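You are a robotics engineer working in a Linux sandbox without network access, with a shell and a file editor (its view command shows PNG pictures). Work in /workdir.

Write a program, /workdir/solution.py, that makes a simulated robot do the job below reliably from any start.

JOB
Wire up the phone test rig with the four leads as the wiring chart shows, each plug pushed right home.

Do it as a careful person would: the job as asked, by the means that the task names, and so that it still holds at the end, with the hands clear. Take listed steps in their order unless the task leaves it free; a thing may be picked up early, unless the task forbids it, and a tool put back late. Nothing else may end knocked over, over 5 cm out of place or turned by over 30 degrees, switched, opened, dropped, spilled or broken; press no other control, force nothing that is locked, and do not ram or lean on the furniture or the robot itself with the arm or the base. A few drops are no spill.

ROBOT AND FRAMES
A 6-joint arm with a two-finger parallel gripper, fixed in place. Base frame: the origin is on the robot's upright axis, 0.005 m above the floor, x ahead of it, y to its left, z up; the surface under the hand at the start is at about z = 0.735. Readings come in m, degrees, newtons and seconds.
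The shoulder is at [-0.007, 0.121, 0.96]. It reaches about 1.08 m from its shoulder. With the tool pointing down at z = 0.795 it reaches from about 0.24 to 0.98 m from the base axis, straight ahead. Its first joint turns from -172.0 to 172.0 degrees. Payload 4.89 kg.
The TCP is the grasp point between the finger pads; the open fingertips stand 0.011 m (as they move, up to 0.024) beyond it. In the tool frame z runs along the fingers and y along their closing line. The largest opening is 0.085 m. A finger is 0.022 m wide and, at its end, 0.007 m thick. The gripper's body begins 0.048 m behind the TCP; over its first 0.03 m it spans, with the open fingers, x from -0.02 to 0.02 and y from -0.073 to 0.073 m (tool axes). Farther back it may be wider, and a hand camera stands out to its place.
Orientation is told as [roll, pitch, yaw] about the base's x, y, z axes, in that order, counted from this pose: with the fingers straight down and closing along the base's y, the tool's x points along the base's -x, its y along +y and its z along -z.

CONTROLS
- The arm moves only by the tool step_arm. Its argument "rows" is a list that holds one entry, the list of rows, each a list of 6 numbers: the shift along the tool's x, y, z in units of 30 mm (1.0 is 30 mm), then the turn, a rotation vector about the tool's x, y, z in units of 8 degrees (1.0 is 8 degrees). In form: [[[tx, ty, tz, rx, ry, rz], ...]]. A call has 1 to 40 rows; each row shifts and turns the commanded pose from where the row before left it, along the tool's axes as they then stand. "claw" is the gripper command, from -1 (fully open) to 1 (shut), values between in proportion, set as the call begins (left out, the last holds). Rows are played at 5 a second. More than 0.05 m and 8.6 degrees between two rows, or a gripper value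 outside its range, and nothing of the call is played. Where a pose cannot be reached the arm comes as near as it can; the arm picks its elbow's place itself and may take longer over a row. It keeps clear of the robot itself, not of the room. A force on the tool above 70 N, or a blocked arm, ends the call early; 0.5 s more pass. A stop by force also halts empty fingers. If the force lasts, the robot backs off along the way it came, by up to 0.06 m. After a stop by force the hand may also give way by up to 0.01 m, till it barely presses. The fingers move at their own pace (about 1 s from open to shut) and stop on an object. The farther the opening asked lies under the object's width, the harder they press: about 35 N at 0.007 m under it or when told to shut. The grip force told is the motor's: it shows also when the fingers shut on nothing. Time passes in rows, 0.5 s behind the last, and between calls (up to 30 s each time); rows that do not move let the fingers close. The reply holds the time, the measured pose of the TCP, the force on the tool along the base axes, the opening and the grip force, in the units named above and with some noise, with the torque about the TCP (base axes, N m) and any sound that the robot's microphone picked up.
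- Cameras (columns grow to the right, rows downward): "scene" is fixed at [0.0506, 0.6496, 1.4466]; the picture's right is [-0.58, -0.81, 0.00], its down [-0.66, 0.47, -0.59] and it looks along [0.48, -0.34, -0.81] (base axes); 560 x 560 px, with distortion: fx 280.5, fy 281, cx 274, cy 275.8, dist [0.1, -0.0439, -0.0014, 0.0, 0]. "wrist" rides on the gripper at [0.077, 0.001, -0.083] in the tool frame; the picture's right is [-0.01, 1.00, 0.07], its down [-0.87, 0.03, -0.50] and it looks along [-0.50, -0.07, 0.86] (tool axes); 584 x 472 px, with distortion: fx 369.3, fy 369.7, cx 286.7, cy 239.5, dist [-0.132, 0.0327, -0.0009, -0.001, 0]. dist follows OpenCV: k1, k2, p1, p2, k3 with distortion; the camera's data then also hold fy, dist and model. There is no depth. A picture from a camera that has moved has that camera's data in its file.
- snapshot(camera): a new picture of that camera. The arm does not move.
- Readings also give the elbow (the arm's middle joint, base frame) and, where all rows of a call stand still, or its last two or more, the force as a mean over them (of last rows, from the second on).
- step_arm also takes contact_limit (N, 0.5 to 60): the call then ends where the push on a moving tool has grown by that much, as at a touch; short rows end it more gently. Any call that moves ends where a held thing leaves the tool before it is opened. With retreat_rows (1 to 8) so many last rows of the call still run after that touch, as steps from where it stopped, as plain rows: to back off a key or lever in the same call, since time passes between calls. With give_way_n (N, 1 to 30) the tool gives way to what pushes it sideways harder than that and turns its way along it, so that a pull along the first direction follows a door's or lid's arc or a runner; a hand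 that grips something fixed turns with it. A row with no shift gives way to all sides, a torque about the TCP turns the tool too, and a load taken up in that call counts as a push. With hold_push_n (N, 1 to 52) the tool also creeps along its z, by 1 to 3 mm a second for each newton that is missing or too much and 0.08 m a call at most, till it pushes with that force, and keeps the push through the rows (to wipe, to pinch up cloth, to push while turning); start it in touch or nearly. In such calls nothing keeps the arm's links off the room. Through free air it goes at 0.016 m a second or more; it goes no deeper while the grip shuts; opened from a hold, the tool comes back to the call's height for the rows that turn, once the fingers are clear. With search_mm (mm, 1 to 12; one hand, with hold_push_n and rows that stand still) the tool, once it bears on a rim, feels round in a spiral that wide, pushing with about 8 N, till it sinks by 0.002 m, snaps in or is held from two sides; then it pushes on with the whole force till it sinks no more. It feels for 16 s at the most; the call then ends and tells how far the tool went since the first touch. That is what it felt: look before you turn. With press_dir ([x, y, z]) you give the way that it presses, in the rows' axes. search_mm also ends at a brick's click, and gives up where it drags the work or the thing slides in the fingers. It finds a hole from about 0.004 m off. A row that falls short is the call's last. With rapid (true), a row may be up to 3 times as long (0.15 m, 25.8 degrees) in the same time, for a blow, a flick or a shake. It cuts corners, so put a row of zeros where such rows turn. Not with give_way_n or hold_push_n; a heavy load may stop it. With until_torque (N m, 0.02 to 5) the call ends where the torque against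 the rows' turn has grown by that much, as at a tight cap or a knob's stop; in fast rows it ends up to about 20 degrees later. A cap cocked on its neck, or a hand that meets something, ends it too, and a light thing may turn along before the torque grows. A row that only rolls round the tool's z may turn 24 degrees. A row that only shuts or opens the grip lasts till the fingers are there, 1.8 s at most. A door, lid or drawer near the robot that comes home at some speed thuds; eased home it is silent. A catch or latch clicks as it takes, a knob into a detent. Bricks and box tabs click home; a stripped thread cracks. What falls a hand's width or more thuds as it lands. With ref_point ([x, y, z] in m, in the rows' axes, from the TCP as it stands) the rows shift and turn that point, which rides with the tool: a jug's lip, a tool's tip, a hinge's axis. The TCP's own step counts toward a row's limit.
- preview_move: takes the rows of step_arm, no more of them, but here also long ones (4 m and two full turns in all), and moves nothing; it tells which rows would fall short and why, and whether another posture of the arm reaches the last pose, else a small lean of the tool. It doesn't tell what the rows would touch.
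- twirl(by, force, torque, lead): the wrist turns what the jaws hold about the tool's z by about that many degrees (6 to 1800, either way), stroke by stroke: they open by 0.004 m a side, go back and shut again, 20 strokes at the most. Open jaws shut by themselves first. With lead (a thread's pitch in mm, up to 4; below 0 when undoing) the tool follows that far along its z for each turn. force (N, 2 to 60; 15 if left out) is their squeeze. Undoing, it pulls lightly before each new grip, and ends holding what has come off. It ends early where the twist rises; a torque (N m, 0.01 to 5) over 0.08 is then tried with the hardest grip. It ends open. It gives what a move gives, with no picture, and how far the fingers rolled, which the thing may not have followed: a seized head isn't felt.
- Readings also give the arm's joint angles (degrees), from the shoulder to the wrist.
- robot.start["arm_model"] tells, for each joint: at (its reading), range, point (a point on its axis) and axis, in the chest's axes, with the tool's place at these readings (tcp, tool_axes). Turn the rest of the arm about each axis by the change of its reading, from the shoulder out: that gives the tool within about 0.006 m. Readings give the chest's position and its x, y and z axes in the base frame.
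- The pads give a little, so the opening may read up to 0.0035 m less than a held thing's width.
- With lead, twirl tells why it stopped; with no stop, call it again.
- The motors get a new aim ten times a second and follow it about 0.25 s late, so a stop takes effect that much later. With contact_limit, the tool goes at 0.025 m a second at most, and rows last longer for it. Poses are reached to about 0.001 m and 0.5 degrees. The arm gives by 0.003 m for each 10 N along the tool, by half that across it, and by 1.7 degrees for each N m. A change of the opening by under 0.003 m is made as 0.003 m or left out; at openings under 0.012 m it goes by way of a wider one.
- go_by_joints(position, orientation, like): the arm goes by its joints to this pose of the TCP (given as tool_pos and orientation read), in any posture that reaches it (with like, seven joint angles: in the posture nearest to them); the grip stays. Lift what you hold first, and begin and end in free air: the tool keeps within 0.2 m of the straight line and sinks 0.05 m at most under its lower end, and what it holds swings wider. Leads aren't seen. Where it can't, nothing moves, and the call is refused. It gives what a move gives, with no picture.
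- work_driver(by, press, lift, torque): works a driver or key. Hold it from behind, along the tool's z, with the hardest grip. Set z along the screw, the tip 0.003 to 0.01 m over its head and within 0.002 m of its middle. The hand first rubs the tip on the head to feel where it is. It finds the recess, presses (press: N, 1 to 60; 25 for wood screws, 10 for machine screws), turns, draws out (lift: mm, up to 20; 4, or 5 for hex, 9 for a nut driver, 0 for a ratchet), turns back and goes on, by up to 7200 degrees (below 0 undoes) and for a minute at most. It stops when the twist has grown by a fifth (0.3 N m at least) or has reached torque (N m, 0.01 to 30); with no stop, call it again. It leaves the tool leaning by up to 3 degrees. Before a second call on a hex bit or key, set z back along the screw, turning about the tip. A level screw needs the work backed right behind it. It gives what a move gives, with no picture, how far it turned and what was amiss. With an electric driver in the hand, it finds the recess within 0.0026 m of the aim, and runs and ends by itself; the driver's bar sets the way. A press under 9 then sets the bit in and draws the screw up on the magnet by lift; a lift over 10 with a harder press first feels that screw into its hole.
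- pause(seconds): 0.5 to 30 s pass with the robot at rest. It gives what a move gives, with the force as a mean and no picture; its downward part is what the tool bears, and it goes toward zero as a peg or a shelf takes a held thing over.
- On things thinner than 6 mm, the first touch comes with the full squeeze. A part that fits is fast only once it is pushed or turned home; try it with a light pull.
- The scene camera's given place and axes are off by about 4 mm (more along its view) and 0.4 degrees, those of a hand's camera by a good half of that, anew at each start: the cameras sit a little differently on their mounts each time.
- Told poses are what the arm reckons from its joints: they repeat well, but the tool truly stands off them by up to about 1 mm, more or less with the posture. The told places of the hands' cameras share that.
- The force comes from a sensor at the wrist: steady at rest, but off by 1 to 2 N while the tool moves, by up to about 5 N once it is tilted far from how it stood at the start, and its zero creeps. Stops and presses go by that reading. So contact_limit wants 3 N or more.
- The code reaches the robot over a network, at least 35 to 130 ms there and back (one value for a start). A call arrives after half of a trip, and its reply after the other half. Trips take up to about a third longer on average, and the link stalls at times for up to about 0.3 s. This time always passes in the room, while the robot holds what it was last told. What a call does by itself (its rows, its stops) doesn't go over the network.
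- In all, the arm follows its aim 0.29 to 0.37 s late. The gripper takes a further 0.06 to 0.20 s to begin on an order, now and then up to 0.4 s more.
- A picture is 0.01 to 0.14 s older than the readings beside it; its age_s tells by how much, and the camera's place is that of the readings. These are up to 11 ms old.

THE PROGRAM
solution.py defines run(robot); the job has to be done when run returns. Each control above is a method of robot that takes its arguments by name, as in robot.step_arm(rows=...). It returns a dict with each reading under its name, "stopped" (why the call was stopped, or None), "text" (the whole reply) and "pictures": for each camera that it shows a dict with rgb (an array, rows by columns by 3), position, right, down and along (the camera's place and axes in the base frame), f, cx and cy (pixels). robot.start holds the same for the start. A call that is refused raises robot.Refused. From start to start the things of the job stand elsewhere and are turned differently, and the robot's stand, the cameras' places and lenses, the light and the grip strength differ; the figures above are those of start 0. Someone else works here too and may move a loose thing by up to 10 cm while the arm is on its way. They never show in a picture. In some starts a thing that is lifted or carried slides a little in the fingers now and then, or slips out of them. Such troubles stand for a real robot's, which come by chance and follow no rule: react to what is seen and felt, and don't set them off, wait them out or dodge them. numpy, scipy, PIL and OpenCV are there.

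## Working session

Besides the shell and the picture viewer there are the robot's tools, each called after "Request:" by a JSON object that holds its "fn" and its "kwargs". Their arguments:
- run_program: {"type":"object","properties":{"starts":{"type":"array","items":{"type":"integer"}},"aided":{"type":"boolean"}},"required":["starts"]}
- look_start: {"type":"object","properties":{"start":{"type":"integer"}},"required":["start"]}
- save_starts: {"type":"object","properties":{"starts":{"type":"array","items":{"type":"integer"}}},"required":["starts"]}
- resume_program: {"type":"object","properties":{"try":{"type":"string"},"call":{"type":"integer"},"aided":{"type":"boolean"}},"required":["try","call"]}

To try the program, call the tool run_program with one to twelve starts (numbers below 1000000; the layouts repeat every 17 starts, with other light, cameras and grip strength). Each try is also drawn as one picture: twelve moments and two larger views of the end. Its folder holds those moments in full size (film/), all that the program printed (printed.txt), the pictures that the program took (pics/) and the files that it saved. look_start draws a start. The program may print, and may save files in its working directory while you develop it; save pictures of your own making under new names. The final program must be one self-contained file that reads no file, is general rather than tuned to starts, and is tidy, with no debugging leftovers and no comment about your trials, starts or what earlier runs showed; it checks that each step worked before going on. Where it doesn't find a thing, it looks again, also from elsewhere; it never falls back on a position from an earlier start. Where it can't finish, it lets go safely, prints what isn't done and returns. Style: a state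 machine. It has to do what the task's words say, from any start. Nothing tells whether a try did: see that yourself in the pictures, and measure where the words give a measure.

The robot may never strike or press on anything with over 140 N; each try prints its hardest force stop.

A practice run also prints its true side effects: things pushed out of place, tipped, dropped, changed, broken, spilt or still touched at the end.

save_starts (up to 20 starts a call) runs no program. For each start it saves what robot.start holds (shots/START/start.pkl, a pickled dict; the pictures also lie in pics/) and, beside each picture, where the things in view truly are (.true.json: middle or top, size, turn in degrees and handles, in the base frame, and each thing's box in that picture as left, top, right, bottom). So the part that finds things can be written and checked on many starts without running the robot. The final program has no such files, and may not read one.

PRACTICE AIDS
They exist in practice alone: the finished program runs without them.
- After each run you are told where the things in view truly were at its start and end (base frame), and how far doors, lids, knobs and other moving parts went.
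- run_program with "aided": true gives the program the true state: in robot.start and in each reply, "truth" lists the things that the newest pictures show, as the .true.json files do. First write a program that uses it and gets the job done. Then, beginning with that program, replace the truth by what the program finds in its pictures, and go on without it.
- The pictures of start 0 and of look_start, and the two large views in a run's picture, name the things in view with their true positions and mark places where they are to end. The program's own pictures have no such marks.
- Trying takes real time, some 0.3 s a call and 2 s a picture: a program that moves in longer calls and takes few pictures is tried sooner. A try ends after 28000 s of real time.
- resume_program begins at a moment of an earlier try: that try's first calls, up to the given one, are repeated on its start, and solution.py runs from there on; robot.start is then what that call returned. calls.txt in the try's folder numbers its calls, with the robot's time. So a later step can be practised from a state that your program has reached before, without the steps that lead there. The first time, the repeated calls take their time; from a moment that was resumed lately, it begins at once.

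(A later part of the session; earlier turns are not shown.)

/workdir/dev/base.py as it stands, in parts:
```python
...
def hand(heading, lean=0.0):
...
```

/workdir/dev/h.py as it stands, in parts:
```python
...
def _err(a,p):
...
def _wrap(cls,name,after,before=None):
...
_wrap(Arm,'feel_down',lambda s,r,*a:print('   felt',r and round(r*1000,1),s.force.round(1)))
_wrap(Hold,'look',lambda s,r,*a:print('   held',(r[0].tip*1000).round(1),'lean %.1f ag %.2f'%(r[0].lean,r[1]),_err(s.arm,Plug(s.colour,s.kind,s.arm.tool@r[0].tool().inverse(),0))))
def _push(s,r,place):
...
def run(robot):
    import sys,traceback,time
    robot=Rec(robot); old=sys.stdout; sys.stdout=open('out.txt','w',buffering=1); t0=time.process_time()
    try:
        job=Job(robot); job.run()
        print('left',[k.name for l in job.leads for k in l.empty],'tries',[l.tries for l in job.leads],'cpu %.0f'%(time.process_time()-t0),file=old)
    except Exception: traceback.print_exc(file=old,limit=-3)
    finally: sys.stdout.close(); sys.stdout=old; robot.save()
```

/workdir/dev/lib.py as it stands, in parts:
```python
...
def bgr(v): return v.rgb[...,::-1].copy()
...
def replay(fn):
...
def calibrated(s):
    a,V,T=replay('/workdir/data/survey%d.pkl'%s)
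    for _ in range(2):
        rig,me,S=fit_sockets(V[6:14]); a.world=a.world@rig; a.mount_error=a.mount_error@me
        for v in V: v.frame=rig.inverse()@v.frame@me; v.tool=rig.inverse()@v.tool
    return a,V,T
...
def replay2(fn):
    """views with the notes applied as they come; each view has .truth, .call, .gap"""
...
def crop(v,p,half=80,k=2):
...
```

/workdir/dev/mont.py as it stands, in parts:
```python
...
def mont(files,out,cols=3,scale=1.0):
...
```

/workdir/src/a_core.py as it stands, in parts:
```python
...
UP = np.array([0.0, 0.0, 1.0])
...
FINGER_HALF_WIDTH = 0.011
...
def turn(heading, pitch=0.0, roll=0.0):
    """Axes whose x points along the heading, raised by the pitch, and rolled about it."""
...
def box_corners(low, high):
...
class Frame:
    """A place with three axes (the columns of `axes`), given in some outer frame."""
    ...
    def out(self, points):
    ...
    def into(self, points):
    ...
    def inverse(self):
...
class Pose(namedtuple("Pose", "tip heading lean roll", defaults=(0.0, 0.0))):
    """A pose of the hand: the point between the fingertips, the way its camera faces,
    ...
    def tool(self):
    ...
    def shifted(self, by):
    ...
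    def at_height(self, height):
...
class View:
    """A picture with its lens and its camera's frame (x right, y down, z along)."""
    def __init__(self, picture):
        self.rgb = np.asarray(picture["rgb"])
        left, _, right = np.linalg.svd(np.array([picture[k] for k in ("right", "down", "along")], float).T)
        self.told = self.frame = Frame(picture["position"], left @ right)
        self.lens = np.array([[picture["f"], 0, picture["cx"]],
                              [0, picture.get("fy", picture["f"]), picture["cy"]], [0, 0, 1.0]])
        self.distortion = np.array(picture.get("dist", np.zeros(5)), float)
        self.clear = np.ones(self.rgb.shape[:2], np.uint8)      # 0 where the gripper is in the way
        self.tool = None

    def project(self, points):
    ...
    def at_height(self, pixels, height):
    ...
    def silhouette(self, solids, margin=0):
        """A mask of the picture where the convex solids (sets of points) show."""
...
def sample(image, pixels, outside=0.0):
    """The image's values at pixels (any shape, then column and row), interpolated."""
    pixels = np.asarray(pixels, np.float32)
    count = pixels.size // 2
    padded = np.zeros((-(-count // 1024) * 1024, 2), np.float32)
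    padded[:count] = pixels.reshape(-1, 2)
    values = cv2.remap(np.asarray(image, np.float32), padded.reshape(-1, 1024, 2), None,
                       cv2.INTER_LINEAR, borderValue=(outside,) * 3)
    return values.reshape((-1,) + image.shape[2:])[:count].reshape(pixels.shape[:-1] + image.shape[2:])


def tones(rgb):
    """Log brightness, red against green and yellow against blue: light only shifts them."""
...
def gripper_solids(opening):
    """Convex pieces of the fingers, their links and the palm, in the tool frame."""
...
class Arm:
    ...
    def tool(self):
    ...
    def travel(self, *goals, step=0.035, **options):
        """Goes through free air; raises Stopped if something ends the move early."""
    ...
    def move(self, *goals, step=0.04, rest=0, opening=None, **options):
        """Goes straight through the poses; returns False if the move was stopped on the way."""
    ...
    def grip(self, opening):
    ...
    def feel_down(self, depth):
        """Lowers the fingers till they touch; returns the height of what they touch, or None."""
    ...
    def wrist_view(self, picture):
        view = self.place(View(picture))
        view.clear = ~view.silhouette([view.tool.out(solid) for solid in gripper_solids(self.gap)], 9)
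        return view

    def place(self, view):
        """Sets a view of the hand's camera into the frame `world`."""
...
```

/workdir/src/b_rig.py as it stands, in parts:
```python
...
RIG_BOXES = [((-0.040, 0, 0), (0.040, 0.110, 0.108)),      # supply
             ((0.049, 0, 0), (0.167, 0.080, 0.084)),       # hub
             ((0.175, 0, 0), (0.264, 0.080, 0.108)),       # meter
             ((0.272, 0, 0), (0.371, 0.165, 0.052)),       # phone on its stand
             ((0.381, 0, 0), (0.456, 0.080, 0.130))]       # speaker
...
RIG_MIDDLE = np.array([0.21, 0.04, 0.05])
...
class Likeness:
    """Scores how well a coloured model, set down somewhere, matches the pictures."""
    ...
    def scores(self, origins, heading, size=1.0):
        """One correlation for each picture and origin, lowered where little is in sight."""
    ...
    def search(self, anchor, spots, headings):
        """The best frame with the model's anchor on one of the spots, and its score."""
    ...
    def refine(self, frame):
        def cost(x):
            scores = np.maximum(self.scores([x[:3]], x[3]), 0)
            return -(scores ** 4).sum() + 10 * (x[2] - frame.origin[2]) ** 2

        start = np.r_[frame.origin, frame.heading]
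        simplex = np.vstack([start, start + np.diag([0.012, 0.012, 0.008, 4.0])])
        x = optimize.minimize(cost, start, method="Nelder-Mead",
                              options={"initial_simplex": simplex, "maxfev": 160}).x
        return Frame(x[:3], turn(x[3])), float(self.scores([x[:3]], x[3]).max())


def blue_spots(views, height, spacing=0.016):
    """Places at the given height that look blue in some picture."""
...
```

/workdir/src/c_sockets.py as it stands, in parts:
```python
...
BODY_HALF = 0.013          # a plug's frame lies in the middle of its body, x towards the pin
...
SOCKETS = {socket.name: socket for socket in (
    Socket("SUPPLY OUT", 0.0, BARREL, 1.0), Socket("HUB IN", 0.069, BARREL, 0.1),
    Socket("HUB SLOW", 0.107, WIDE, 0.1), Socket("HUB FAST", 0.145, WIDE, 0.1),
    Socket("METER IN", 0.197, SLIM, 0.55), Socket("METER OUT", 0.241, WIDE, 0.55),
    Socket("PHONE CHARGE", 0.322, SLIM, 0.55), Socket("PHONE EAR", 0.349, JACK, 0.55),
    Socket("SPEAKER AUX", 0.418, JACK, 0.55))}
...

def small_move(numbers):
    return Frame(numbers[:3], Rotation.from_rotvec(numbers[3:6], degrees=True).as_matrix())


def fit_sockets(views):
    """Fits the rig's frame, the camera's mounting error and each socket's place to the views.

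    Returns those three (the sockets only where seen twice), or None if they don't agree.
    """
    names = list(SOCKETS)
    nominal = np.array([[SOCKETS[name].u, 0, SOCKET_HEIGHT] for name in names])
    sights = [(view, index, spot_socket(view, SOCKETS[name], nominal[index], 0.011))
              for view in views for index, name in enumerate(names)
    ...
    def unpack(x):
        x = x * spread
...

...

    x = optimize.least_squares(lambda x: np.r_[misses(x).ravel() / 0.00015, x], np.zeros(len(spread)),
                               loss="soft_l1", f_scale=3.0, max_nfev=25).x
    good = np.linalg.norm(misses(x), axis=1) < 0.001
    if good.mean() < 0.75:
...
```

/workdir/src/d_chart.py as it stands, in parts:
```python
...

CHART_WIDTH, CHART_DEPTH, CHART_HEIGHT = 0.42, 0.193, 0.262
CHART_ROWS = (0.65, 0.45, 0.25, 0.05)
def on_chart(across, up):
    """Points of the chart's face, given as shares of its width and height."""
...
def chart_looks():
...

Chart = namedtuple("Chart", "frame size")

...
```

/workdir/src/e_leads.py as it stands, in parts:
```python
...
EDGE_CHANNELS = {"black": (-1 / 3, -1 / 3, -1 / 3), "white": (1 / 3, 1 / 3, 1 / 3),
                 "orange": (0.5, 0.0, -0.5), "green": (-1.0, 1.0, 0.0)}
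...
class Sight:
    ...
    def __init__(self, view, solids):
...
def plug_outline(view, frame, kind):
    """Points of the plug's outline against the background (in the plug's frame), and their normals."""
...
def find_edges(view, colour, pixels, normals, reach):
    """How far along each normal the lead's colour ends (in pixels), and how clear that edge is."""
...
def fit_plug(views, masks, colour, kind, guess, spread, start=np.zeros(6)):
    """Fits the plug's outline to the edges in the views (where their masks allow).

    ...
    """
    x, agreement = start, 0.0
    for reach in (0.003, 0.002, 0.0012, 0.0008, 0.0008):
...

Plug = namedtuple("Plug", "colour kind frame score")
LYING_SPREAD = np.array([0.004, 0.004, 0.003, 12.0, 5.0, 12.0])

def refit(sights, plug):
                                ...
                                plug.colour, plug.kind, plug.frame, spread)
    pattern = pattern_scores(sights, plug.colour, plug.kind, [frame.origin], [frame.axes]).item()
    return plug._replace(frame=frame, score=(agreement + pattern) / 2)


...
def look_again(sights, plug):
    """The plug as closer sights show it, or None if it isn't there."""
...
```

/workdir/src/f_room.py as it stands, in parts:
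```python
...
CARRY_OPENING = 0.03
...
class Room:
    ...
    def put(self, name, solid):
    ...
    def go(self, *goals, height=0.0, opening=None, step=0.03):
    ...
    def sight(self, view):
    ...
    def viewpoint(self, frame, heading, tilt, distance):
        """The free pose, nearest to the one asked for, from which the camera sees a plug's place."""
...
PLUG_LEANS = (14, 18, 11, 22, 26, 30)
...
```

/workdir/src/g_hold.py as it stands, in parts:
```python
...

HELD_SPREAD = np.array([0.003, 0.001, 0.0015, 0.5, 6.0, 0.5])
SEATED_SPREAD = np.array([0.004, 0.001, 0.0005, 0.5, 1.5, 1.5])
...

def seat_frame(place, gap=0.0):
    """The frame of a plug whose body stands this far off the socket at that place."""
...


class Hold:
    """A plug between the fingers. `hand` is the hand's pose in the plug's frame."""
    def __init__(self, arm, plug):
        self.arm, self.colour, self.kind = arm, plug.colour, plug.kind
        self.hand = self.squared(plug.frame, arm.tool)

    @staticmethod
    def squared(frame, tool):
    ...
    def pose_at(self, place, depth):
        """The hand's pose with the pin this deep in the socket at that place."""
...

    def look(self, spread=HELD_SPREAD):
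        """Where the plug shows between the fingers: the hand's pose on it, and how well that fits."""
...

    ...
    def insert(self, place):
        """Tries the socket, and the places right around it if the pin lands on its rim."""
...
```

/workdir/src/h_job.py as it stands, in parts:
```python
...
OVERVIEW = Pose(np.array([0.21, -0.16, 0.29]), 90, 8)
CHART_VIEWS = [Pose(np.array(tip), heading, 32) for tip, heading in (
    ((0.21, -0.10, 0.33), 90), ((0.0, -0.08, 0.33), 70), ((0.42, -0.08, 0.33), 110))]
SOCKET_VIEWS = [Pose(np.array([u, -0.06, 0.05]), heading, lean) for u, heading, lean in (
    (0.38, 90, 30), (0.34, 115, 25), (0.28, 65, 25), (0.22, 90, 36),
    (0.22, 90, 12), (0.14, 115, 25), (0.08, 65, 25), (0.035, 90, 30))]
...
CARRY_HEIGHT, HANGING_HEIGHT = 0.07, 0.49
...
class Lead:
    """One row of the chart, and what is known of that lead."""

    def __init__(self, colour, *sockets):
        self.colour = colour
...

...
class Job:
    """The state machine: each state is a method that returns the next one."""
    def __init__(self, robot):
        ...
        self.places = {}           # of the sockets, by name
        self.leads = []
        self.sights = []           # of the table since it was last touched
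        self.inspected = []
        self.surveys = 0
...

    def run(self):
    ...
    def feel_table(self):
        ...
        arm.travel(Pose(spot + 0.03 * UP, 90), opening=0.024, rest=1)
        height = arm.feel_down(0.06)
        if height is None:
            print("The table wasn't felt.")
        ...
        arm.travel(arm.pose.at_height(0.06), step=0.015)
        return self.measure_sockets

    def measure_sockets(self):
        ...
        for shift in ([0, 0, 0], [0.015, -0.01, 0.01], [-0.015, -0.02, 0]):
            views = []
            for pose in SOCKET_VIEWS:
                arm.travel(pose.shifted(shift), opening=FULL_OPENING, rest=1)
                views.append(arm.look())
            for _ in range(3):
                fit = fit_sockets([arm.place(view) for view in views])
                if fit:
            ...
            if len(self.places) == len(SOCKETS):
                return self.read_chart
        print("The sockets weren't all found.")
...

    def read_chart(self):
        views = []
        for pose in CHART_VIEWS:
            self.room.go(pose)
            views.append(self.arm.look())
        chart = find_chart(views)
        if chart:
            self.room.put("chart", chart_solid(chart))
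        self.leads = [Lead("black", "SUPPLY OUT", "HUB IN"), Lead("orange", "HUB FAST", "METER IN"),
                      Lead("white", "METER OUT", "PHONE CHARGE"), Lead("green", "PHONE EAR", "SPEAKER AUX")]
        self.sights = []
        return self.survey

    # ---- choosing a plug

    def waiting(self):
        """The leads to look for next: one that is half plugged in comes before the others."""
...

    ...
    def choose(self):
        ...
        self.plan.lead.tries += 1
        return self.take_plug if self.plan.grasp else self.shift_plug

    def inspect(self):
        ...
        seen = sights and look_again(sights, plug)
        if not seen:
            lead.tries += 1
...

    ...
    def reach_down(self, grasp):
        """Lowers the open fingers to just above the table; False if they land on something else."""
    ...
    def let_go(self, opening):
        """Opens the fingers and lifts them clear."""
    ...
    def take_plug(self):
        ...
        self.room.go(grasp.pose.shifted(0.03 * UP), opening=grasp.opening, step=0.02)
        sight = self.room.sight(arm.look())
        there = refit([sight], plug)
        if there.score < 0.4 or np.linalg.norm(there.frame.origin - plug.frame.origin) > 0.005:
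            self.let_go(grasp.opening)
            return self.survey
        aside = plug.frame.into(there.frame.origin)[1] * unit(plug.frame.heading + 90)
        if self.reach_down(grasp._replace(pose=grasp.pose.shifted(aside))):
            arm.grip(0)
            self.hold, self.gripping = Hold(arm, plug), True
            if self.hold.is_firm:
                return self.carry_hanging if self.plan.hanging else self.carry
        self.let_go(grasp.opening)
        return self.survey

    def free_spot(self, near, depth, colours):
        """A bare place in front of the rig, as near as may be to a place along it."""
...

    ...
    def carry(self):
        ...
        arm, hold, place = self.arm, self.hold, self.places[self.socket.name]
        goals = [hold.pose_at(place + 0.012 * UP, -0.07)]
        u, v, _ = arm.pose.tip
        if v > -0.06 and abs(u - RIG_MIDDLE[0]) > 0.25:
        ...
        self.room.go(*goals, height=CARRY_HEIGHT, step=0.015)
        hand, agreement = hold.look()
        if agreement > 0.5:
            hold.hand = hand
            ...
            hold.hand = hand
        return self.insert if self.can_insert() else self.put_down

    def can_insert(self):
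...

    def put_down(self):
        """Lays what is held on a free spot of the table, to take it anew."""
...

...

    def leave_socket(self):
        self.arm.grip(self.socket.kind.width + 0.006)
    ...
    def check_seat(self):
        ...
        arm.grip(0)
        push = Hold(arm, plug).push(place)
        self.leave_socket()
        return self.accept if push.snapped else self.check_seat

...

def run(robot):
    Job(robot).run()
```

```bash
cd /workdir
tail -12 runs/013_start7/out.txt | cut -c1-200; python3 - <<'E'
import sys; sys.path.insert(0,'dev')
from lib import *
a,V=replay2('runs/013_start7/log.pkl')
ims=[crop(v,v.tool.out([0,0,.02]),70,2) for v in V if v.tag and v.tag[0]=='state' and v.tag[1] in('carry',) and v.call>230]
ims+=[crop(v,v.tool.out([0,0,.02]),70,2) for v in V if v.tag and v.tag[0]=='state' and v.tag[1] in('take_plug',)][:2]
mont(ims,'v/a.png',6,1)
mont([bgr(v) for v in V if v.tag and v.tag[0]=='state' and v.tag[1]=='read_chart'],'v/b.png',3,0.9)
E
```

```text
490 t854 SURVEY
490 t854 CHECK_ALL
   seat SUPPLY OUT 0.3
   seat HUB IN None
494 t858 CHECK_SEAT
   seat HUB IN None
496 t860 SURVEY
    black barrel (0.464 -0.246 0.006) h-14 p0 r0 s0.49
506 t883 CHOOSE
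   plan 3.0 black barrel (0.464 -0.246 0.006) h-14 p0 r0 s0.49 lean 14 open 24 gcost 0.0   
506 t883 INSPECT
510 t891 SURVEY
```

View /workdir/v/a.png

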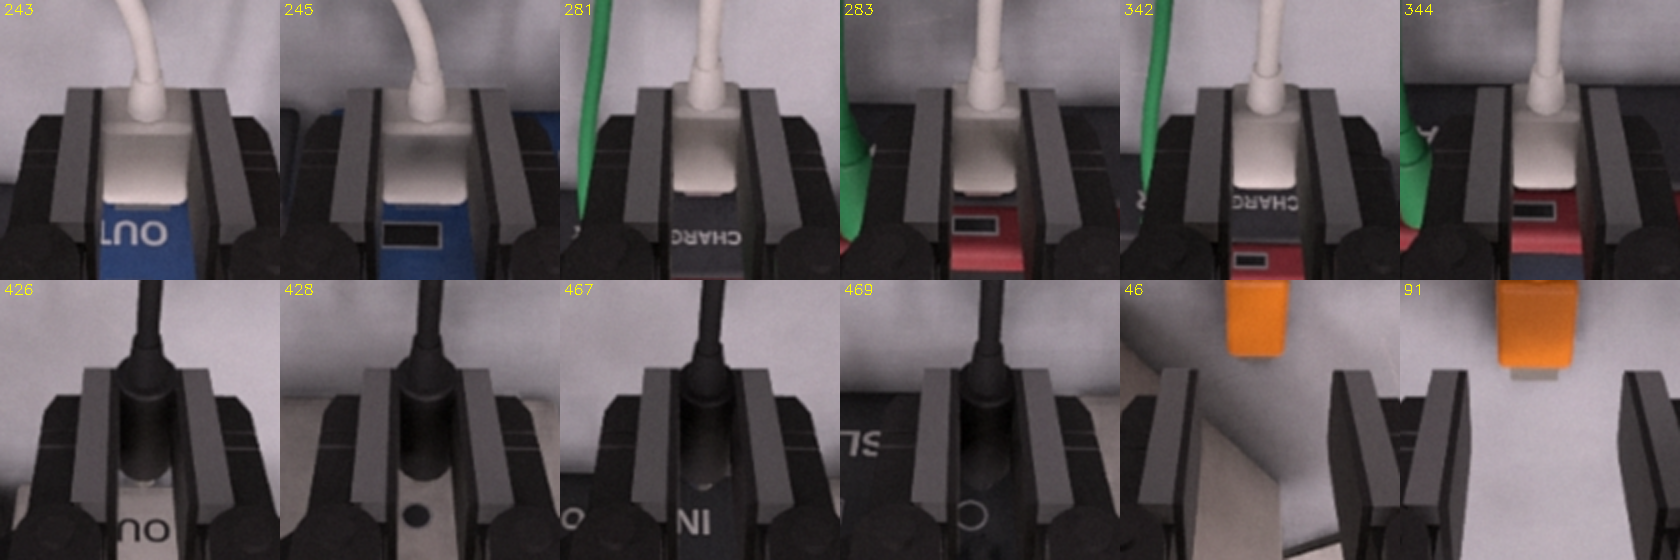

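View /workdir/v/b.png

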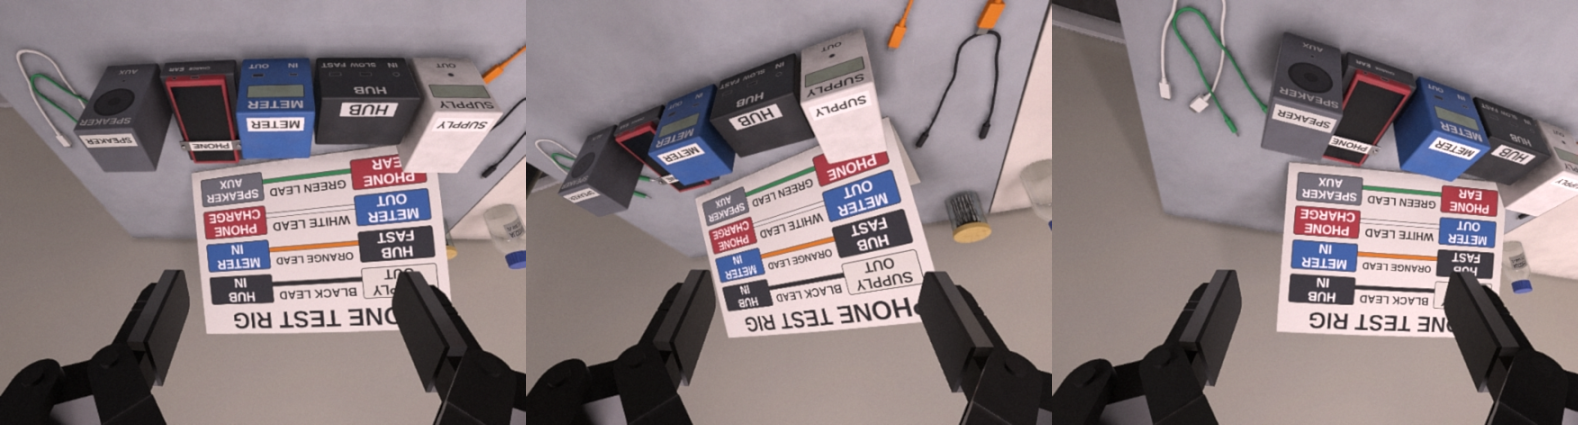

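```bash
cd /workdir && cat > /tmp/c.py <<'E'
import sys; sys.path.insert(0,'dev')
import lib
from lib import *
for s in [7,0,2,5,9,14]:
    if s==7:
        a,V=replay2('runs/013_start7/log.pkl'); W=V=[v for v in V if v.tag and v.tag[1]=='read_chart']; T=V[0].truth
    else:
        a,V,T=replay('data/survey%d.pkl'%s); V=V[:6]
    t=[t for t in T if 'chart' in t['name']][0]; F=a.world.inverse()@Frame(t['centre'],turn(t['yaw'])); Wd,D,H=t['size']; k=Wd/.42
    o=F.out([0,-D/2,-H/2]); L=Likeness(chart_looks(),V)
    def cost(x):
        lib.CHART_WIDTH,lib.CHART_DEPTH,lib.CHART_HEIGHT=x[3:6]; L.places=lib.chart_looks()[:,:3]
        return -(np.maximum(L.scores([o+F.axes@x[:3]],F.heading+x[6],k),0)**4).sum()
    x=np.array([0,0,0,.42,.193,.262,0])
    for _ in range(2): x=optimize.minimize(cost,x,method='Nelder-Mead',options={'initial_simplex':np.vstack([x,x+np.diag([.008]*6+[1])]),'maxfev':400}).x
    cost(x); print(s,x,L.scores([o+F.axes@x[:3]],F.heading+x[6],k).ravel().round(2))
    if s==7:
        xx,yy=np.meshgrid(np.linspace(-.05,1.05,551),np.linspace(1.05,-.05,441)); ims=[]
        for v in V:
            im=sample(bgr(v),v.project(Frame(o+F.axes@x[:3],turn(F.heading+x[6])).out(k*lib.on_chart(xx,yy)))).astype(np.uint8)
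            for j in range(11): cv2.line(im,(25+50*j,0),(25+50*j,12),(0,0,255)); cv2.line(im,(0,20+40*j),(22,20+40*j),(0,0,255))
            ims.append(im)
        a,V=replay2('runs/013_start7/log.pkl'); V=[v for v in V if v.tag and v.tag[1]=='measure_sockets']
        uu,ww=np.meshgrid(np.linspace(.05,.16,551),np.linspace(.05,0,251))
        for v in V[-3:]: ims.append(sample(bgr(v),v.project(np.stack([uu,0*uu,ww],-1))).astype(np.uint8))
        mont(ims,'v/a.png',3,0.9)
E
python3 /tmp/c.py
```

```text
Traceback (most recent call last):
  File "/tmp/c.py", line 9, in <module>
    t=[t for t in T if 'chart' in t['name']][0]; F=a.world.inverse()@Frame(t['centre'],turn(t['yaw'])); Wd,D,H=t['size']; k=Wd/.42
      ~~~~~~~~~~~~~~~~~~~~~~~~~~~~~~~~~~~~~~^^^
IndexError: list index out of range
```

View /workdir/v/a.png

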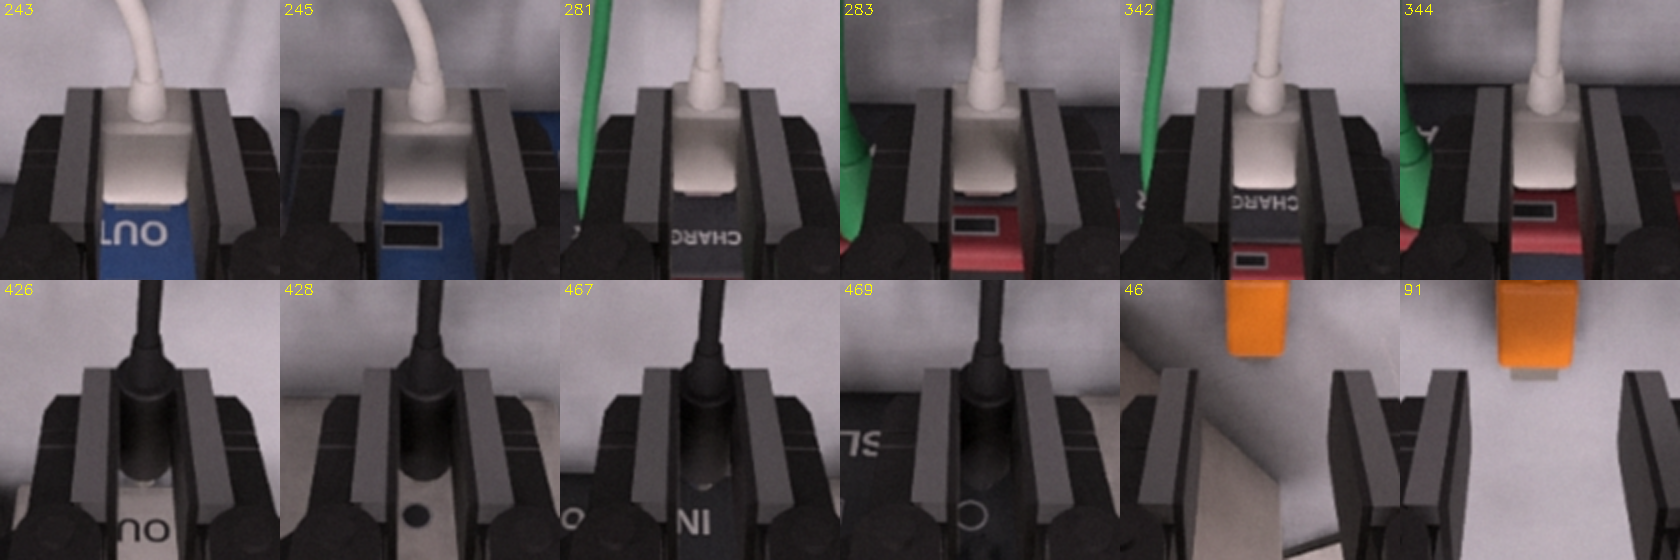

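```bash
cd /workdir && sed -i "s/W=V=\[v for v in V if v.tag and v.tag\[1\]=='read_chart'\]; T=V\[0\].truth/T=[t for v in V for t in v.truth]; V=[v for v in V if v.tag and v.tag[0]=='state' and v.tag[1]=='read_chart']/; s/if v.tag and v.tag\[1\]=='measure/if v.tag and v.tag[0]=='state' and v.tag[1]=='measure/" /tmp/c.py && python3 /tmp/c.py
```

```text
7 [-0.0021  0.0002  0.0035  0.4209  0.1634  0.2597 -1.0791] [0.86 0.87 0.87]
0 [ 0.0021 -0.0009  0.0005  0.4204  0.1641  0.2545  0.3207] [0.68 0.41 0.34 0.74 0.67 0.38]
2 [ 0.0007 -0.0002 -0.0058  0.4356  0.1658  0.2688 -0.6732] [ 0.6   0.43 -0.    0.59  0.58  0.31]
5 [-0.0011 -0.0023 -0.0034  0.4296  0.1611  0.2741 -0.4402] [0.59 0.39 0.03 0.55 0.7  0.36]
9 [ 0.0033 -0.0031  0.0022  0.4254  0.1903  0.2588  0.4576] [0.73 0.57 0.52 0.49 0.39 0.03]
14 [ 0.0029 -0.0037 -0.0054  0.4274  0.1854  0.2677 -0.7686] [0.67 0.38 0.02 0.46 0.58 0.37]
```

View /workdir/v/a.png

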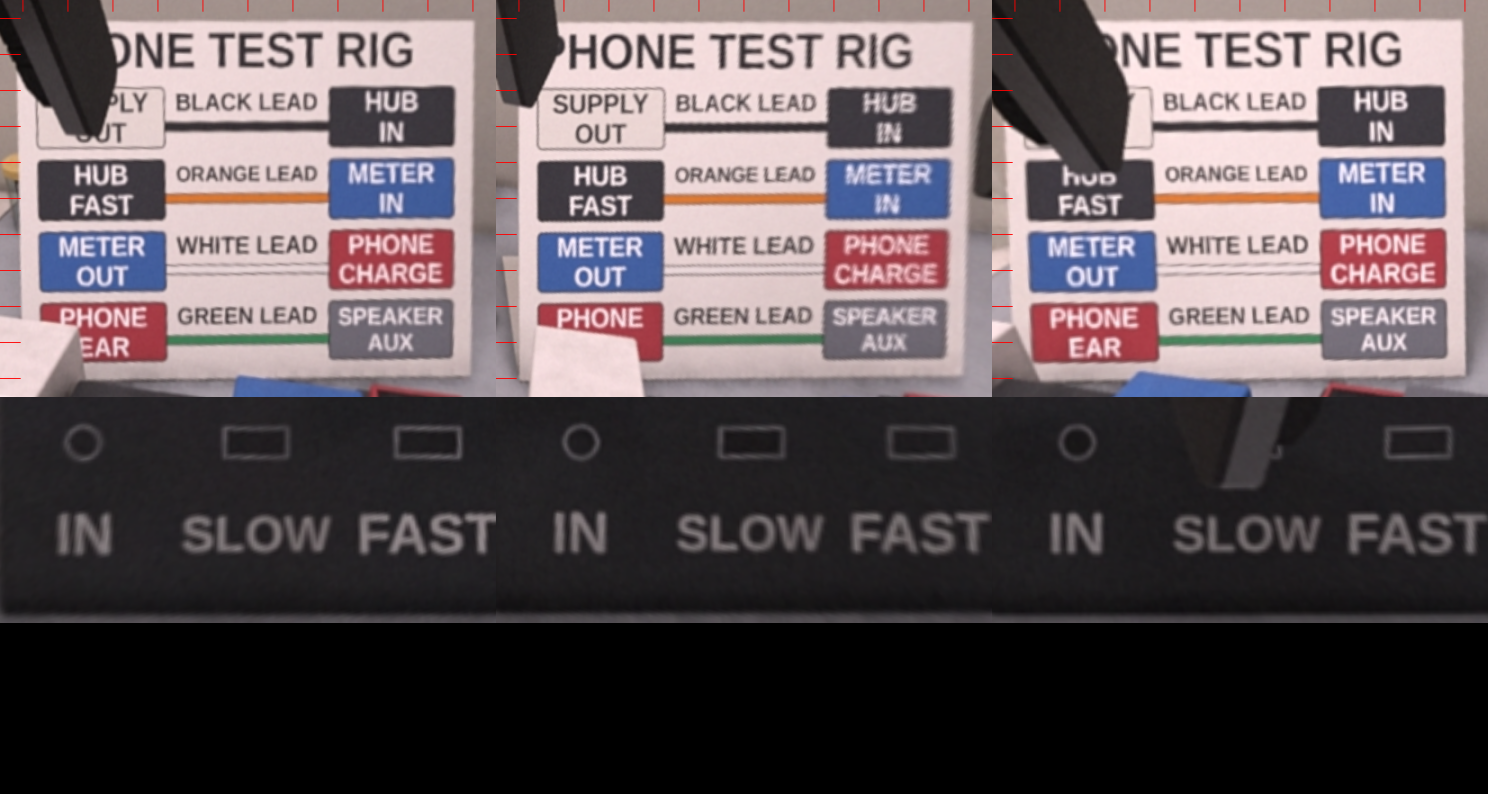

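```bash
cd /workdir && python3 - <<'E'
import re
def sub(path,old,new,count=1):
    s=open(path).read(); assert old in s,(path,old); open(path,'w').write(s.replace(old,new,count))
def cut(path,a,b,new):
    s=open(path).read(); i=s.index(a); j=s.index(b,i) if b else len(s); open(path,'w').write(s[:i]+new+s[j:])
open('dev/ed.py','w').write('''def sub(path,old,new,count=1):
    path='/workdir/src/'+path; s=open(path).read(); assert old in s,(path,old); open(path,'w').write(s.replace(old,new,count))
def cut(path,a,b,new):
    path='/workdir/src/'+path; s=open(path).read(); i=s.index(a); j=s.index(b,i) if b else len(s); open(path,'w').write(s[:i]+new+s[j:])
A,B,C,D,E,F,G,H='a_core.py b_rig.py c_sockets.py d_chart.py e_leads.py f_room.py g_hold.py h_job.py'.split()
''')
exec(open('dev/ed.py').read())
sub(A,"np.zeros((-(-count // 1024) * 1024, 2), np.float32)","np.zeros(((count // 1024 + 1) * 1024, 2), np.float32)")
sub(A,"        self.tool = None\n","        self.tool = self.opening = None\n")
sub(A,"        view = self.place(View(picture))\n","        view = self.place(View(picture))\n        view.opening = self.gap\n")
# finger line
sub(C,'''def small_move(numbers):''','''def finger_line(view):
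    """A point midway between the half-open fingers (in the tool frame), and the camera's ray to it."""
    middle = np.array([-FINGER_HALF_WIDTH, 0, 0.012])
    steps = np.arange(-0.006, 0.006, 0.0001)
    along = np.linspace(-0.004, 0.004, 9)[:, None, None] * UP
    edges = []
    for side in (-1, 1):
        across = side * (view.opening / 2 + steps)
        light = sample(view.rgb.mean(-1), view.project(view.tool.out(middle + along + np.outer(across, [0, 1, 0]))))
        edges.append(across[ndimage.gaussian_filter1d(light.mean(0), 4, order=1, mode="nearest").argmin()])
    ray = view.frame.into(view.tool.out(middle + [0, np.mean(edges), 0]))
    return middle, ray / ray[2]


def small_move(numbers):''')
sub(C,"def fit_sockets(views):","def fit_sockets(views, finger_view):")
sub(C,'''    x = optimize.least_squares(lambda x: np.r_[misses(x).ravel() / 0.00015, x], np.zeros(len(spread)),
                               loss="soft_l1", f_scale=3.0, max_nfev=25).x
''','''    def residuals(x):
        local = (finger_view.frame @ unpack(x)[1]).into(finger_view.tool.out(middle))
        return np.r_[misses(x).ravel() / 0.00015, (local[0] - middle_ray[0] * local[2]) / 0.00005, x]

    middle, middle_ray = finger_line(finger_view)
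    x = optimize.least_squares(residuals, np.zeros(len(spread)), loss="soft_l1", f_scale=3.0, max_nfev=25).x
''')
# chart
sub(D,"0.42, 0.193, 0.262","0.42, 0.167, 0.262")
cut(D,'Chart = namedtuple',None,'''class Chart(namedtuple("Chart", "frame size")):
    """The chart's frame, in the middle of its lower edge, and its size along that frame's axes."""

    def at(self, across, up):
        return self.frame.out(self.size * on_chart(across, up))

    def solid(self):
        face = on_chart([-0.02, 1.02, -0.02, 1.02], [-0.02, -0.02, 1.03, 1.03]) + [0, -0.006, 0.004]
        return self.frame.out(self.size * np.vstack([face, face * [1, 1.2, 0]]))


def find_chart(views):
    """The chart in the rig frame, or None."""
    blue_tile = on_chart(0.18, 0.33)
    spots = blue_spots(views, blue_tile[2], 0.02)
    spots = spots[(np.abs(spots[:, 0] - RIG_MIDDLE[0]) < 0.7) & (np.abs(spots[:, 1] - 0.15) < 0.45)]
    if not len(spots):
        return None
    likeness = Likeness(chart_looks(), views)
    rough, _ = likeness.search(blue_tile, spots, range(-70, 71, 7))

    def scores(x):
        return np.maximum(likeness.scores([[x[0], x[1], 0]], x[2], x[3:]), 0)

    x = np.r_[rough.origin[:2], rough.heading, 1.0, 1.0, 1.0]
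    for _ in range(2):
        simplex = np.vstack([x, x + np.diag([0.015, 0.015, 4.0, 0.05, 0.05, 0.05])])
        x = optimize.minimize(lambda x: np.var(x[3:]) - (scores(x) ** 4).sum(), x, method="Nelder-Mead",
                              options={"initial_simplex": simplex, "maxfev": 250}).x
    return Chart(Frame([x[0], x[1], 0], turn(x[2])), x[3:]) if scores(x).max() > 0.68 else None


def read_off(views, points):
    """The colours at the points, from the first view that shows them all, or None."""
    for view in views:
        boxes = [box_corners(*box) for box in RIG_BOXES] if points[..., 1].min() > 0.01 else []
        pixels = view.project(points)
        if sample(view.clear & ~view.silhouette(boxes), pixels).min() > 0.99:
            return sample(view.rgb, pixels)
    return None


def line_colour(views, chart, row):
    """The colour of the lead that is drawn in a row of the chart, or None if it is hidden."""
    rgb = read_off(views, chart.at(np.linspace(0.42, 0.58, 9)[:, None], row + np.linspace(0.015, 0.08, 14)))
    if rgb is None:
        return None
    colours = tones(np.median(rgb, axis=0))
    light, red, yellow = (colours - colours[colours[:, 0].argmax()]).T
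    if (red + yellow).max() > 0.5:
        return "orange"
    if red.min() < -0.25:
        return "green"
    return "black" if light.min() < -0.7 else "white"


def hub_port(chart_views, chart, socket_views):
    """The hub's wide socket whose label is the word that the chart gives, or None if that isn't clear."""
    tile = read_off(chart_views, chart.at(np.arange(0.06, 0.305, 0.002),
                                          CHART_ROWS[1] + np.arange(0.1, -0.01, -0.003)[:, None]))
    matches = {}
    for name in ("HUB SLOW", "HUB FAST"):
        u, w = np.meshgrid(SOCKETS[name].u + np.linspace(-0.018, 0.018, 140), np.linspace(0.0255, 0.0135, 48))
        label = read_off(socket_views[::-1], np.stack([u, 0 * u, w], -1))
        if tile is None or label is None:
            return None
        words = [cv2.resize(label.mean(-1), (width, height), interpolation=cv2.INTER_AREA)
                 for width in range(70, 101, 2) for height in (23, 26)]
        matches[name] = max(cv2.matchTemplate(tile.mean(-1), word, cv2.TM_CCOEFF_NORMED).max() for word in words)
    worse, better = sorted(matches, key=matches.get)
    return better if matches[better] > matches[worse] + 0.1 else None


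def read_wiring(chart_views, chart, socket_views):
    """The chart's rows as a lead's colour and its two sockets, or None."""
    colours = [line_colour(chart_views, chart, row) for row in CHART_ROWS]
    port = hub_port(chart_views, chart, socket_views)
    if port is None or None in colours or len(set(colours)) < len(colours):
        return None
    ends = [("SUPPLY OUT", "HUB IN"), (port, "METER IN"), ("METER OUT", "PHONE CHARGE"), ("PHONE EAR", "SPEAKER AUX")]
    return list(zip(colours, ends))


''')
# per-view shift in the plug fit
cut(E,"    x, agreement = start, 0.0","Plug = namedtuple",'''    x, agreement = np.r_[start, np.zeros(2 * len(views))], 0.0
    view_error = 0.0005 * (len(views) > 1)
    for reach in (0.003, 0.002, 0.0012, 0.0008, 0.0008):
        frame = guess @ small_move(x[:6] * spread)
        nudged = [guess @ small_move((x[:6] + 0.05 * e) * spread) for e in np.eye(6)]
        rows, misses, weights = [], [], []
        for index, (view, mask) in enumerate(zip(views, masks)):
            depth = view.frame.into(frame.origin)[2]
            if depth < 0.05 or not sample(np.ones(mask.shape), view.project(frame.origin)):
                continue
            scale, shift = view.lens[0, 0] / depth, slice(6 + 2 * index, 8 + 2 * index)
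            points, normals = plug_outline(view, frame, kind)
            pixels = view.project(frame.out(points))
            shown = sample(mask, pixels) > 0.99
            if shown.sum() < 8:
                continue
            points, normals, pixels = points[shown], normals[shown], pixels[shown]
            offsets, clarity = find_edges(view, colour, pixels + x[shift] * view_error * scale, normals,
                                          max(reach * scale, 1.5))
            slopes = np.zeros((len(points), len(x)))
            slopes[:, :6] = ((np.array([view.project(f.out(points)) for f in nudged]) - pixels) * normals).sum(-1).T / 0.05
            slopes[:, shift] = normals * view_error * scale
            noise = 0.4 + 0.0001 * scale
            rows.append(slopes / noise)
            misses.append(offsets / noise)
            weights.append(clarity)
        if not rows:
            return guess, 0.0
        rows, misses, clarity = np.vstack(rows), np.concatenate(misses), np.concatenate(weights)
        step = np.zeros(len(x))
        for softness in (reach / 0.0006, reach / 0.0008, 1.0):
            weight = 0.3 * clarity / (1 + ((misses - rows @ step) / softness) ** 2)
            step = np.linalg.solve(rows.T @ (weight[:, None] * rows) + np.eye(len(x)), rows.T @ (weight * misses) - x)
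        x = x + step
        agreement = float(np.mean(clarity * np.exp(-0.5 * (misses - rows @ step) ** 2)))
    return guess @ small_move(x[:6] * spread), agreement


''')
cut(E,"LYING_SPREAD =","    pattern = pattern_scores",'''LYING_SPREAD = np.array([0.004, 0.004, 0.001, 4.0, 2.5, 12.0])


def refit(sights, plug):
    """The plug as it fits these sights; it is taken to lie nearly flat."""
    spread = LYING_SPREAD * [1, 1, 1, 0.01 if plug.kind.round else 1, 1, 1]
    flat = Frame([*plug.frame.origin[:2], plug.kind.thickness / 2], turn(plug.frame.heading))
    frame, agreement = fit_plug([sight.view for sight in sights], [sight.open for sight in sights],
                                plug.colour, plug.kind, flat, spread)
''')
# hold
cut(G,"HELD_SPREAD =","def seat_frame",'''HELD_SPREAD = np.array([0.002, 0.0005, 0.0012, 0.5, 5.0, 0.5])
SEATED_SPREAD = np.array([0.004, 0.001, 0.0005, 0.5, 1.5, 1.5])
FIRM_PUSH, HARD_PUSH = 17.0, 45.0
PROBES = np.array([(0, 0, 0), (0, 0, 0), (0, 0, -2), (0, 0, 2), (2, 0, 0), (-2, 0, 0), (0, 0, -4), (0, 0, 4)]) / 1000


''')
sub(G,"        self.hand = self.squared(plug.frame, arm.tool)\n","        self.hand = self.squared(plug.frame, arm.tool)\n        self.snapped = False\n")
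cut(G,"    def look(self",None,'''    def backdrop_pose(self, place):
        """A pose near a socket where the plug stands out: a white one against the box, others against the table."""
        rise, gap = (0.035, 0.018) if self.colour == "white" else (0.01, 0.095)
        return self.pose_at(place + rise * UP, -gap)

    def look(self, spread=HELD_SPREAD):
        """Sees whether the plug has slid or tilted between the fingers."""
        view = self.arm.look()
        between = ~view.silhouette([view.tool.out(solid) for solid in gripper_solids(self.kind.width - 0.002)])
        expected = self.frame(view.tool)
        fits = [fit_plug([view], [between], self.colour, self.kind, expected, spread, np.array([x, 0, x, 0, pitch, 0]))
                for x in (0, -1.2, 1.2) for pitch in (0, -2, 2)]
        ends = np.array([[-0.02, 0, 0], [0.02, 0, 0]])
        frame, agreement = max(fits, key=lambda fit: fit[1] - 15 * np.linalg.norm(fit[0].out(ends) - expected.out(ends)))
        if agreement > 0.45:
            self.hand = self.squared(frame, view.tool)
        return agreement

    def push(self, limit):
        """Pushes the plug on, following the socket's sideways guidance, till it bears; then eases off."""
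        arm = self.arm
        arm.move(rest=3)
        start, free_force, aside = arm.pose, arm.force, np.zeros(3)
        for ahead in np.arange(0.003, self.kind.pin_length + 0.024, 0.0015):
            moved = arm.move(start.shifted(aside + [0, ahead, 0]), step=0.001, rest=2)
            force, gone = arm.force - free_force, Pose.of(arm.tool).tip[1] - start.tip[1]
            self.snapped |= "snap" in str(arm.reply.get("heard"))
            if not moved or -force[1] > (FIRM_PUSH if self.snapped else limit) or gone > self.kind.pin_length + 0.008:
                break
            aside = np.clip(aside + 0.00015 * force * [1, 0, 1], -0.003, 0.003)
        arm.move(start.shifted(aside + [0, gone, 0]), step=0.002, rest=1)

    def is_caught(self):
        """Whether the pin is in a hole: it then resists being moved to either side."""
        middle, forces = self.arm.pose, []
        for side in (-1, 1, 0):
            self.arm.move(middle.shifted([side * 0.002, -0.0005 * abs(side), 0]), step=0.002, rest=3)
            forces.append(self.arm.force[0])
        return forces[0] - forces[1] > 5.0

    def insert(self, place):
        """Pushes the plug in, trying right around the place if it lands on the rim; False if it never enters."""
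        arm = self.arm
        for probe in PROBES:
            arm.travel(self.pose_at(place, -0.018).at_height(arm.pose.tip[2]), self.pose_at(place, -0.012), step=0.01)
            for gap in (0.005, 0.003):
                arm.travel(self.pose_at(place + probe, -gap), step=0.004, rest=1)
            self.push(FIRM_PUSH)
            if self.snapped:
                return True
            if self.is_caught():
                self.push(HARD_PUSH)
                return True
            depth = self.depth(place)
            arm.travel(arm.pose.shifted([0, -max(depth, 0) - 0.012, 0]), step=0.004)
            if not self.is_firm:
                break
            if abs(depth) < 0.007:
                self.hand = self.hand.shifted([depth, 0, 0])
            arm.travel(self.backdrop_pose(place), step=0.015)
            self.look(HELD_SPREAD * [0.2, 1, 2, 1, 1, 1])
        return False


''')
# job
sub(H,'''    def __init__(self, colour, *sockets):''','''    def __init__(self, colour, sockets):''')
sub(H,"        self.leads = []\n","        self.finger_view, self.socket_views = None, []\n        self.leads = []\n")
sub(H,"        height = arm.feel_down(0.06)\n","        self.finger_view = arm.look()\n        height = arm.feel_down(0.06)\n")
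sub(H,'''            views = []
            for pose in SOCKET_VIEWS:''','''            self.socket_views = []
            for pose in SOCKET_VIEWS:''')
sub(H,"                views.append(arm.look())\n","                self.socket_views.append(arm.look())\n")
sub(H,"fit_sockets([arm.place(view) for view in views])","fit_sockets([arm.place(view) for view in self.socket_views], arm.place(self.finger_view))")
sub(H,'''heading, 32) for tip, heading in (
    ((0.21, -0.10, 0.33), 90), ((0.0, -0.08, 0.33), 70), ((0.42, -0.08, 0.33), 110))]''','''heading, 36) for tip, heading in (
    ((0.06, -0.08, 0.33), 80), ((0.36, -0.08, 0.33), 100), ((0.21, 0.0, 0.33), 90), ((0.0, 0.0, 0.33), 90))]''')
cut(H,"    def read_chart(self):","    # ---- choosing",'''    def read_chart(self):
        """Reads the wiring off the chart, from two places or more."""
        views = []
        for pose in CHART_VIEWS:
            self.room.go(pose, step=0.04)
            views.insert(0, self.arm.look())
            chart = len(views) > 1 and find_chart(views)
            wiring = chart and read_wiring(views, chart, self.socket_views)
            if wiring:
                self.room.put("chart", chart.solid())
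                self.leads, self.sights = [Lead(*row) for row in wiring], []
                return self.survey
        print("The chart couldn't be read.")
        return None

''')
cut(H,"        sights = []\n        for tilt, distance","        if not seen:",'''        sights, seen = [], None
        for tilt, distance in ((0, 0.19), (25, 0.17)):
            pose = self.room.viewpoint(plug.frame, plug.frame.heading, tilt, distance)
            if pose is not None and not seen:
                self.room.go(pose, opening=CARRY_OPENING)
                sights.append(self.room.sight(self.arm.look()))
                seen = look_again(sights, plug)
''')
cut(H,"        sight = self.room.sight(arm.look())\n        there","    def free_spot",'''        sight = self.room.sight(arm.look())
        there = refit([self.sights[-1], sight], plug)
        shift = (there.frame.origin - plug.frame.origin) * [1, 1, 0]
        unmoved = refit([sight], there).score > 0.4 and np.linalg.norm(shift) < 0.005
        if unmoved and self.reach_down(grasp._replace(pose=grasp.pose.shifted(shift))):
            arm.grip(0)
            self.hold, self.gripping = Hold(arm, there), True
            if self.hold.is_firm:
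                return self.carry_hanging if self.plan.hanging else self.carry
            if abs(arm.gap - plug.kind.thickness) < 0.001:
                return self.tip_over
        self.let_go(grasp.opening)
        return self.survey

''')
sub(H,"        goals = [hold.pose_at(place + 0.012 * UP, -0.07)]\n","        goals = [hold.pose_at(place, -0.06), hold.backdrop_pose(place)]\n")
cut(H,"        hand, agreement = hold.look()","        return self.insert if self.can_insert()","        hold.look()\n")
cut(H,"    def put_down(self):","    def leave_socket",'''    def put_down(self, roll=0.0):
        """Lays what is held on a free spot of the table, to take it anew."""
        arm = self.arm
        spot = self.free_spot(arm.pose.tip[0], 0.07, EDGE_CHANNELS)
        self.room.go(Pose(spot + 0.04 * UP, 90, PLUG_LEANS[0], roll), height=CARRY_HEIGHT, step=0.015)
        arm.feel_down(0.05)
        arm.move(arm.pose.shifted((0.012 if roll else 0.002) * UP), step=0.004)
        self.let_go(CARRY_OPENING)
        return self.survey

    def tip_over(self):
        """Lays down flat a plug that was standing on its narrow side."""
        return self.put_down(roll=50.0 if self.plan.lead.tries % 2 else -50.0)

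    def insert(self):
        if not self.hold.insert(self.places[self.socket.name]):
            return self.put_down
        self.leave_socket()
        return self.accept if self.hold.snapped else self.check_seat

''')
sub(H,'''        push = Hold(arm, plug).push(place)
        self.leave_socket()
        return self.accept if push.snapped else self.check_seat''','''        self.hold = Hold(arm, plug)
        self.hold.push(HARD_PUSH)
        self.leave_socket()
        return self.accept if self.hold.snapped else self.check_seat''')
s=open('dev/h.py').read()
a=s.index("_wrap(Hold,'look'"); b=s.index("def run(robot)")
s=s[:a]+'''_wrap(Hold,'look',lambda s,r,*a:print('   held',(s.hand.tip*1000).round(1),'lean %.1f ag %.2f'%(s.hand.lean,r),_err(s.arm,Plug(s.colour,s.kind,s.frame(s.arm.tool),0))))
_wrap(Hold,'is_caught',lambda s,r:print('   caught',r,[(np.array(q['force'])@s.arm.world.axes).round(1) for n,k,q in s.arm.robot.log[-3:]]))
def _push(s,r,lim):
    a=s.arm; out=[]; keep=a.reply; place=_J[0].places[_J[0].socket.name]
    for n,k,q in a.robot.log[s._n:]:
        a.reply=q; p=(s.frame(a.tool).out([BODY_HALF+s.kind.pin_length,0,0])-place)*1000
        out.append('%.1f:%.0f%s'%(p[1],-a.force[1],'*' if q.get('heard') else ''))
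    print('   push',s.kind.name,s.snapped,'off',p[[0,2]].round(1),'d %.1f |'%p[1],' '.join(out)); a.reply=keep
_wrap(Hold,'push',_push,lambda s,*a:setattr(s,'_n',len(s.arm.robot.log)))
_J=[]
'''+s[b:].replace("job=Job(robot); job.run()","job=Job(robot); _J[:]=[job]; job.run()")
open('dev/h.py','w').write(s)
E
cat >> dev/lib.py <<'E'
def load(run):
    """views of a run made with dev/h.py; each has .state and .solids"""
    fn=glob.glob('/workdir/runs/%s/log.pkl'%run)[-1]; a,V=replay2(fn); st=None
    for v in V:
        if v.tag and v.tag[0]=='state': st=v.tag
        v.state=st[1]; v.solids=st[6]
    return a,V
def of(V,*states): return [v for v in V if v.state in states]
E
python3 - <<'E'
import sys,time; sys.path.insert(0,'dev')
from lib import *
a,V=load('013_start7')
W=of(V,'read_chart'); t=time.time(); ch=find_chart(W[1:]); print(ch.frame.origin,ch.frame.heading,ch.size,time.time()-t)
print(read_wiring(W,ch,of(V,'measure_sockets')))
for v in of(V,'take_plug'):
    m,r=finger_line(v); l=v.frame.into(v.tool.out(m)); print(round((l[0]-r[0]*l[2])*1000,2),end=' ')
mont([bgr(v) for v in of(V,'check_all')],'v/a.png',2,1)
E
```

```text
[0.1694 0.1971 0.    ] 10.645385954207633 [1.0778 0.9904 1.0896] 0.7468879222869873
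[('black', ('SUPPLY OUT', 'HUB IN')), ('orange', ('HUB FAST', 'METER IN')), ('white', ('METER OUT', 'PHONE CHARGE')), ('green', ('PHONE EAR', 'SPEAKER AUX'))]
-1.35 -1.35 -1.35 -1.35 -1.35 -1.35 0.0 -1.35 1.35 
```

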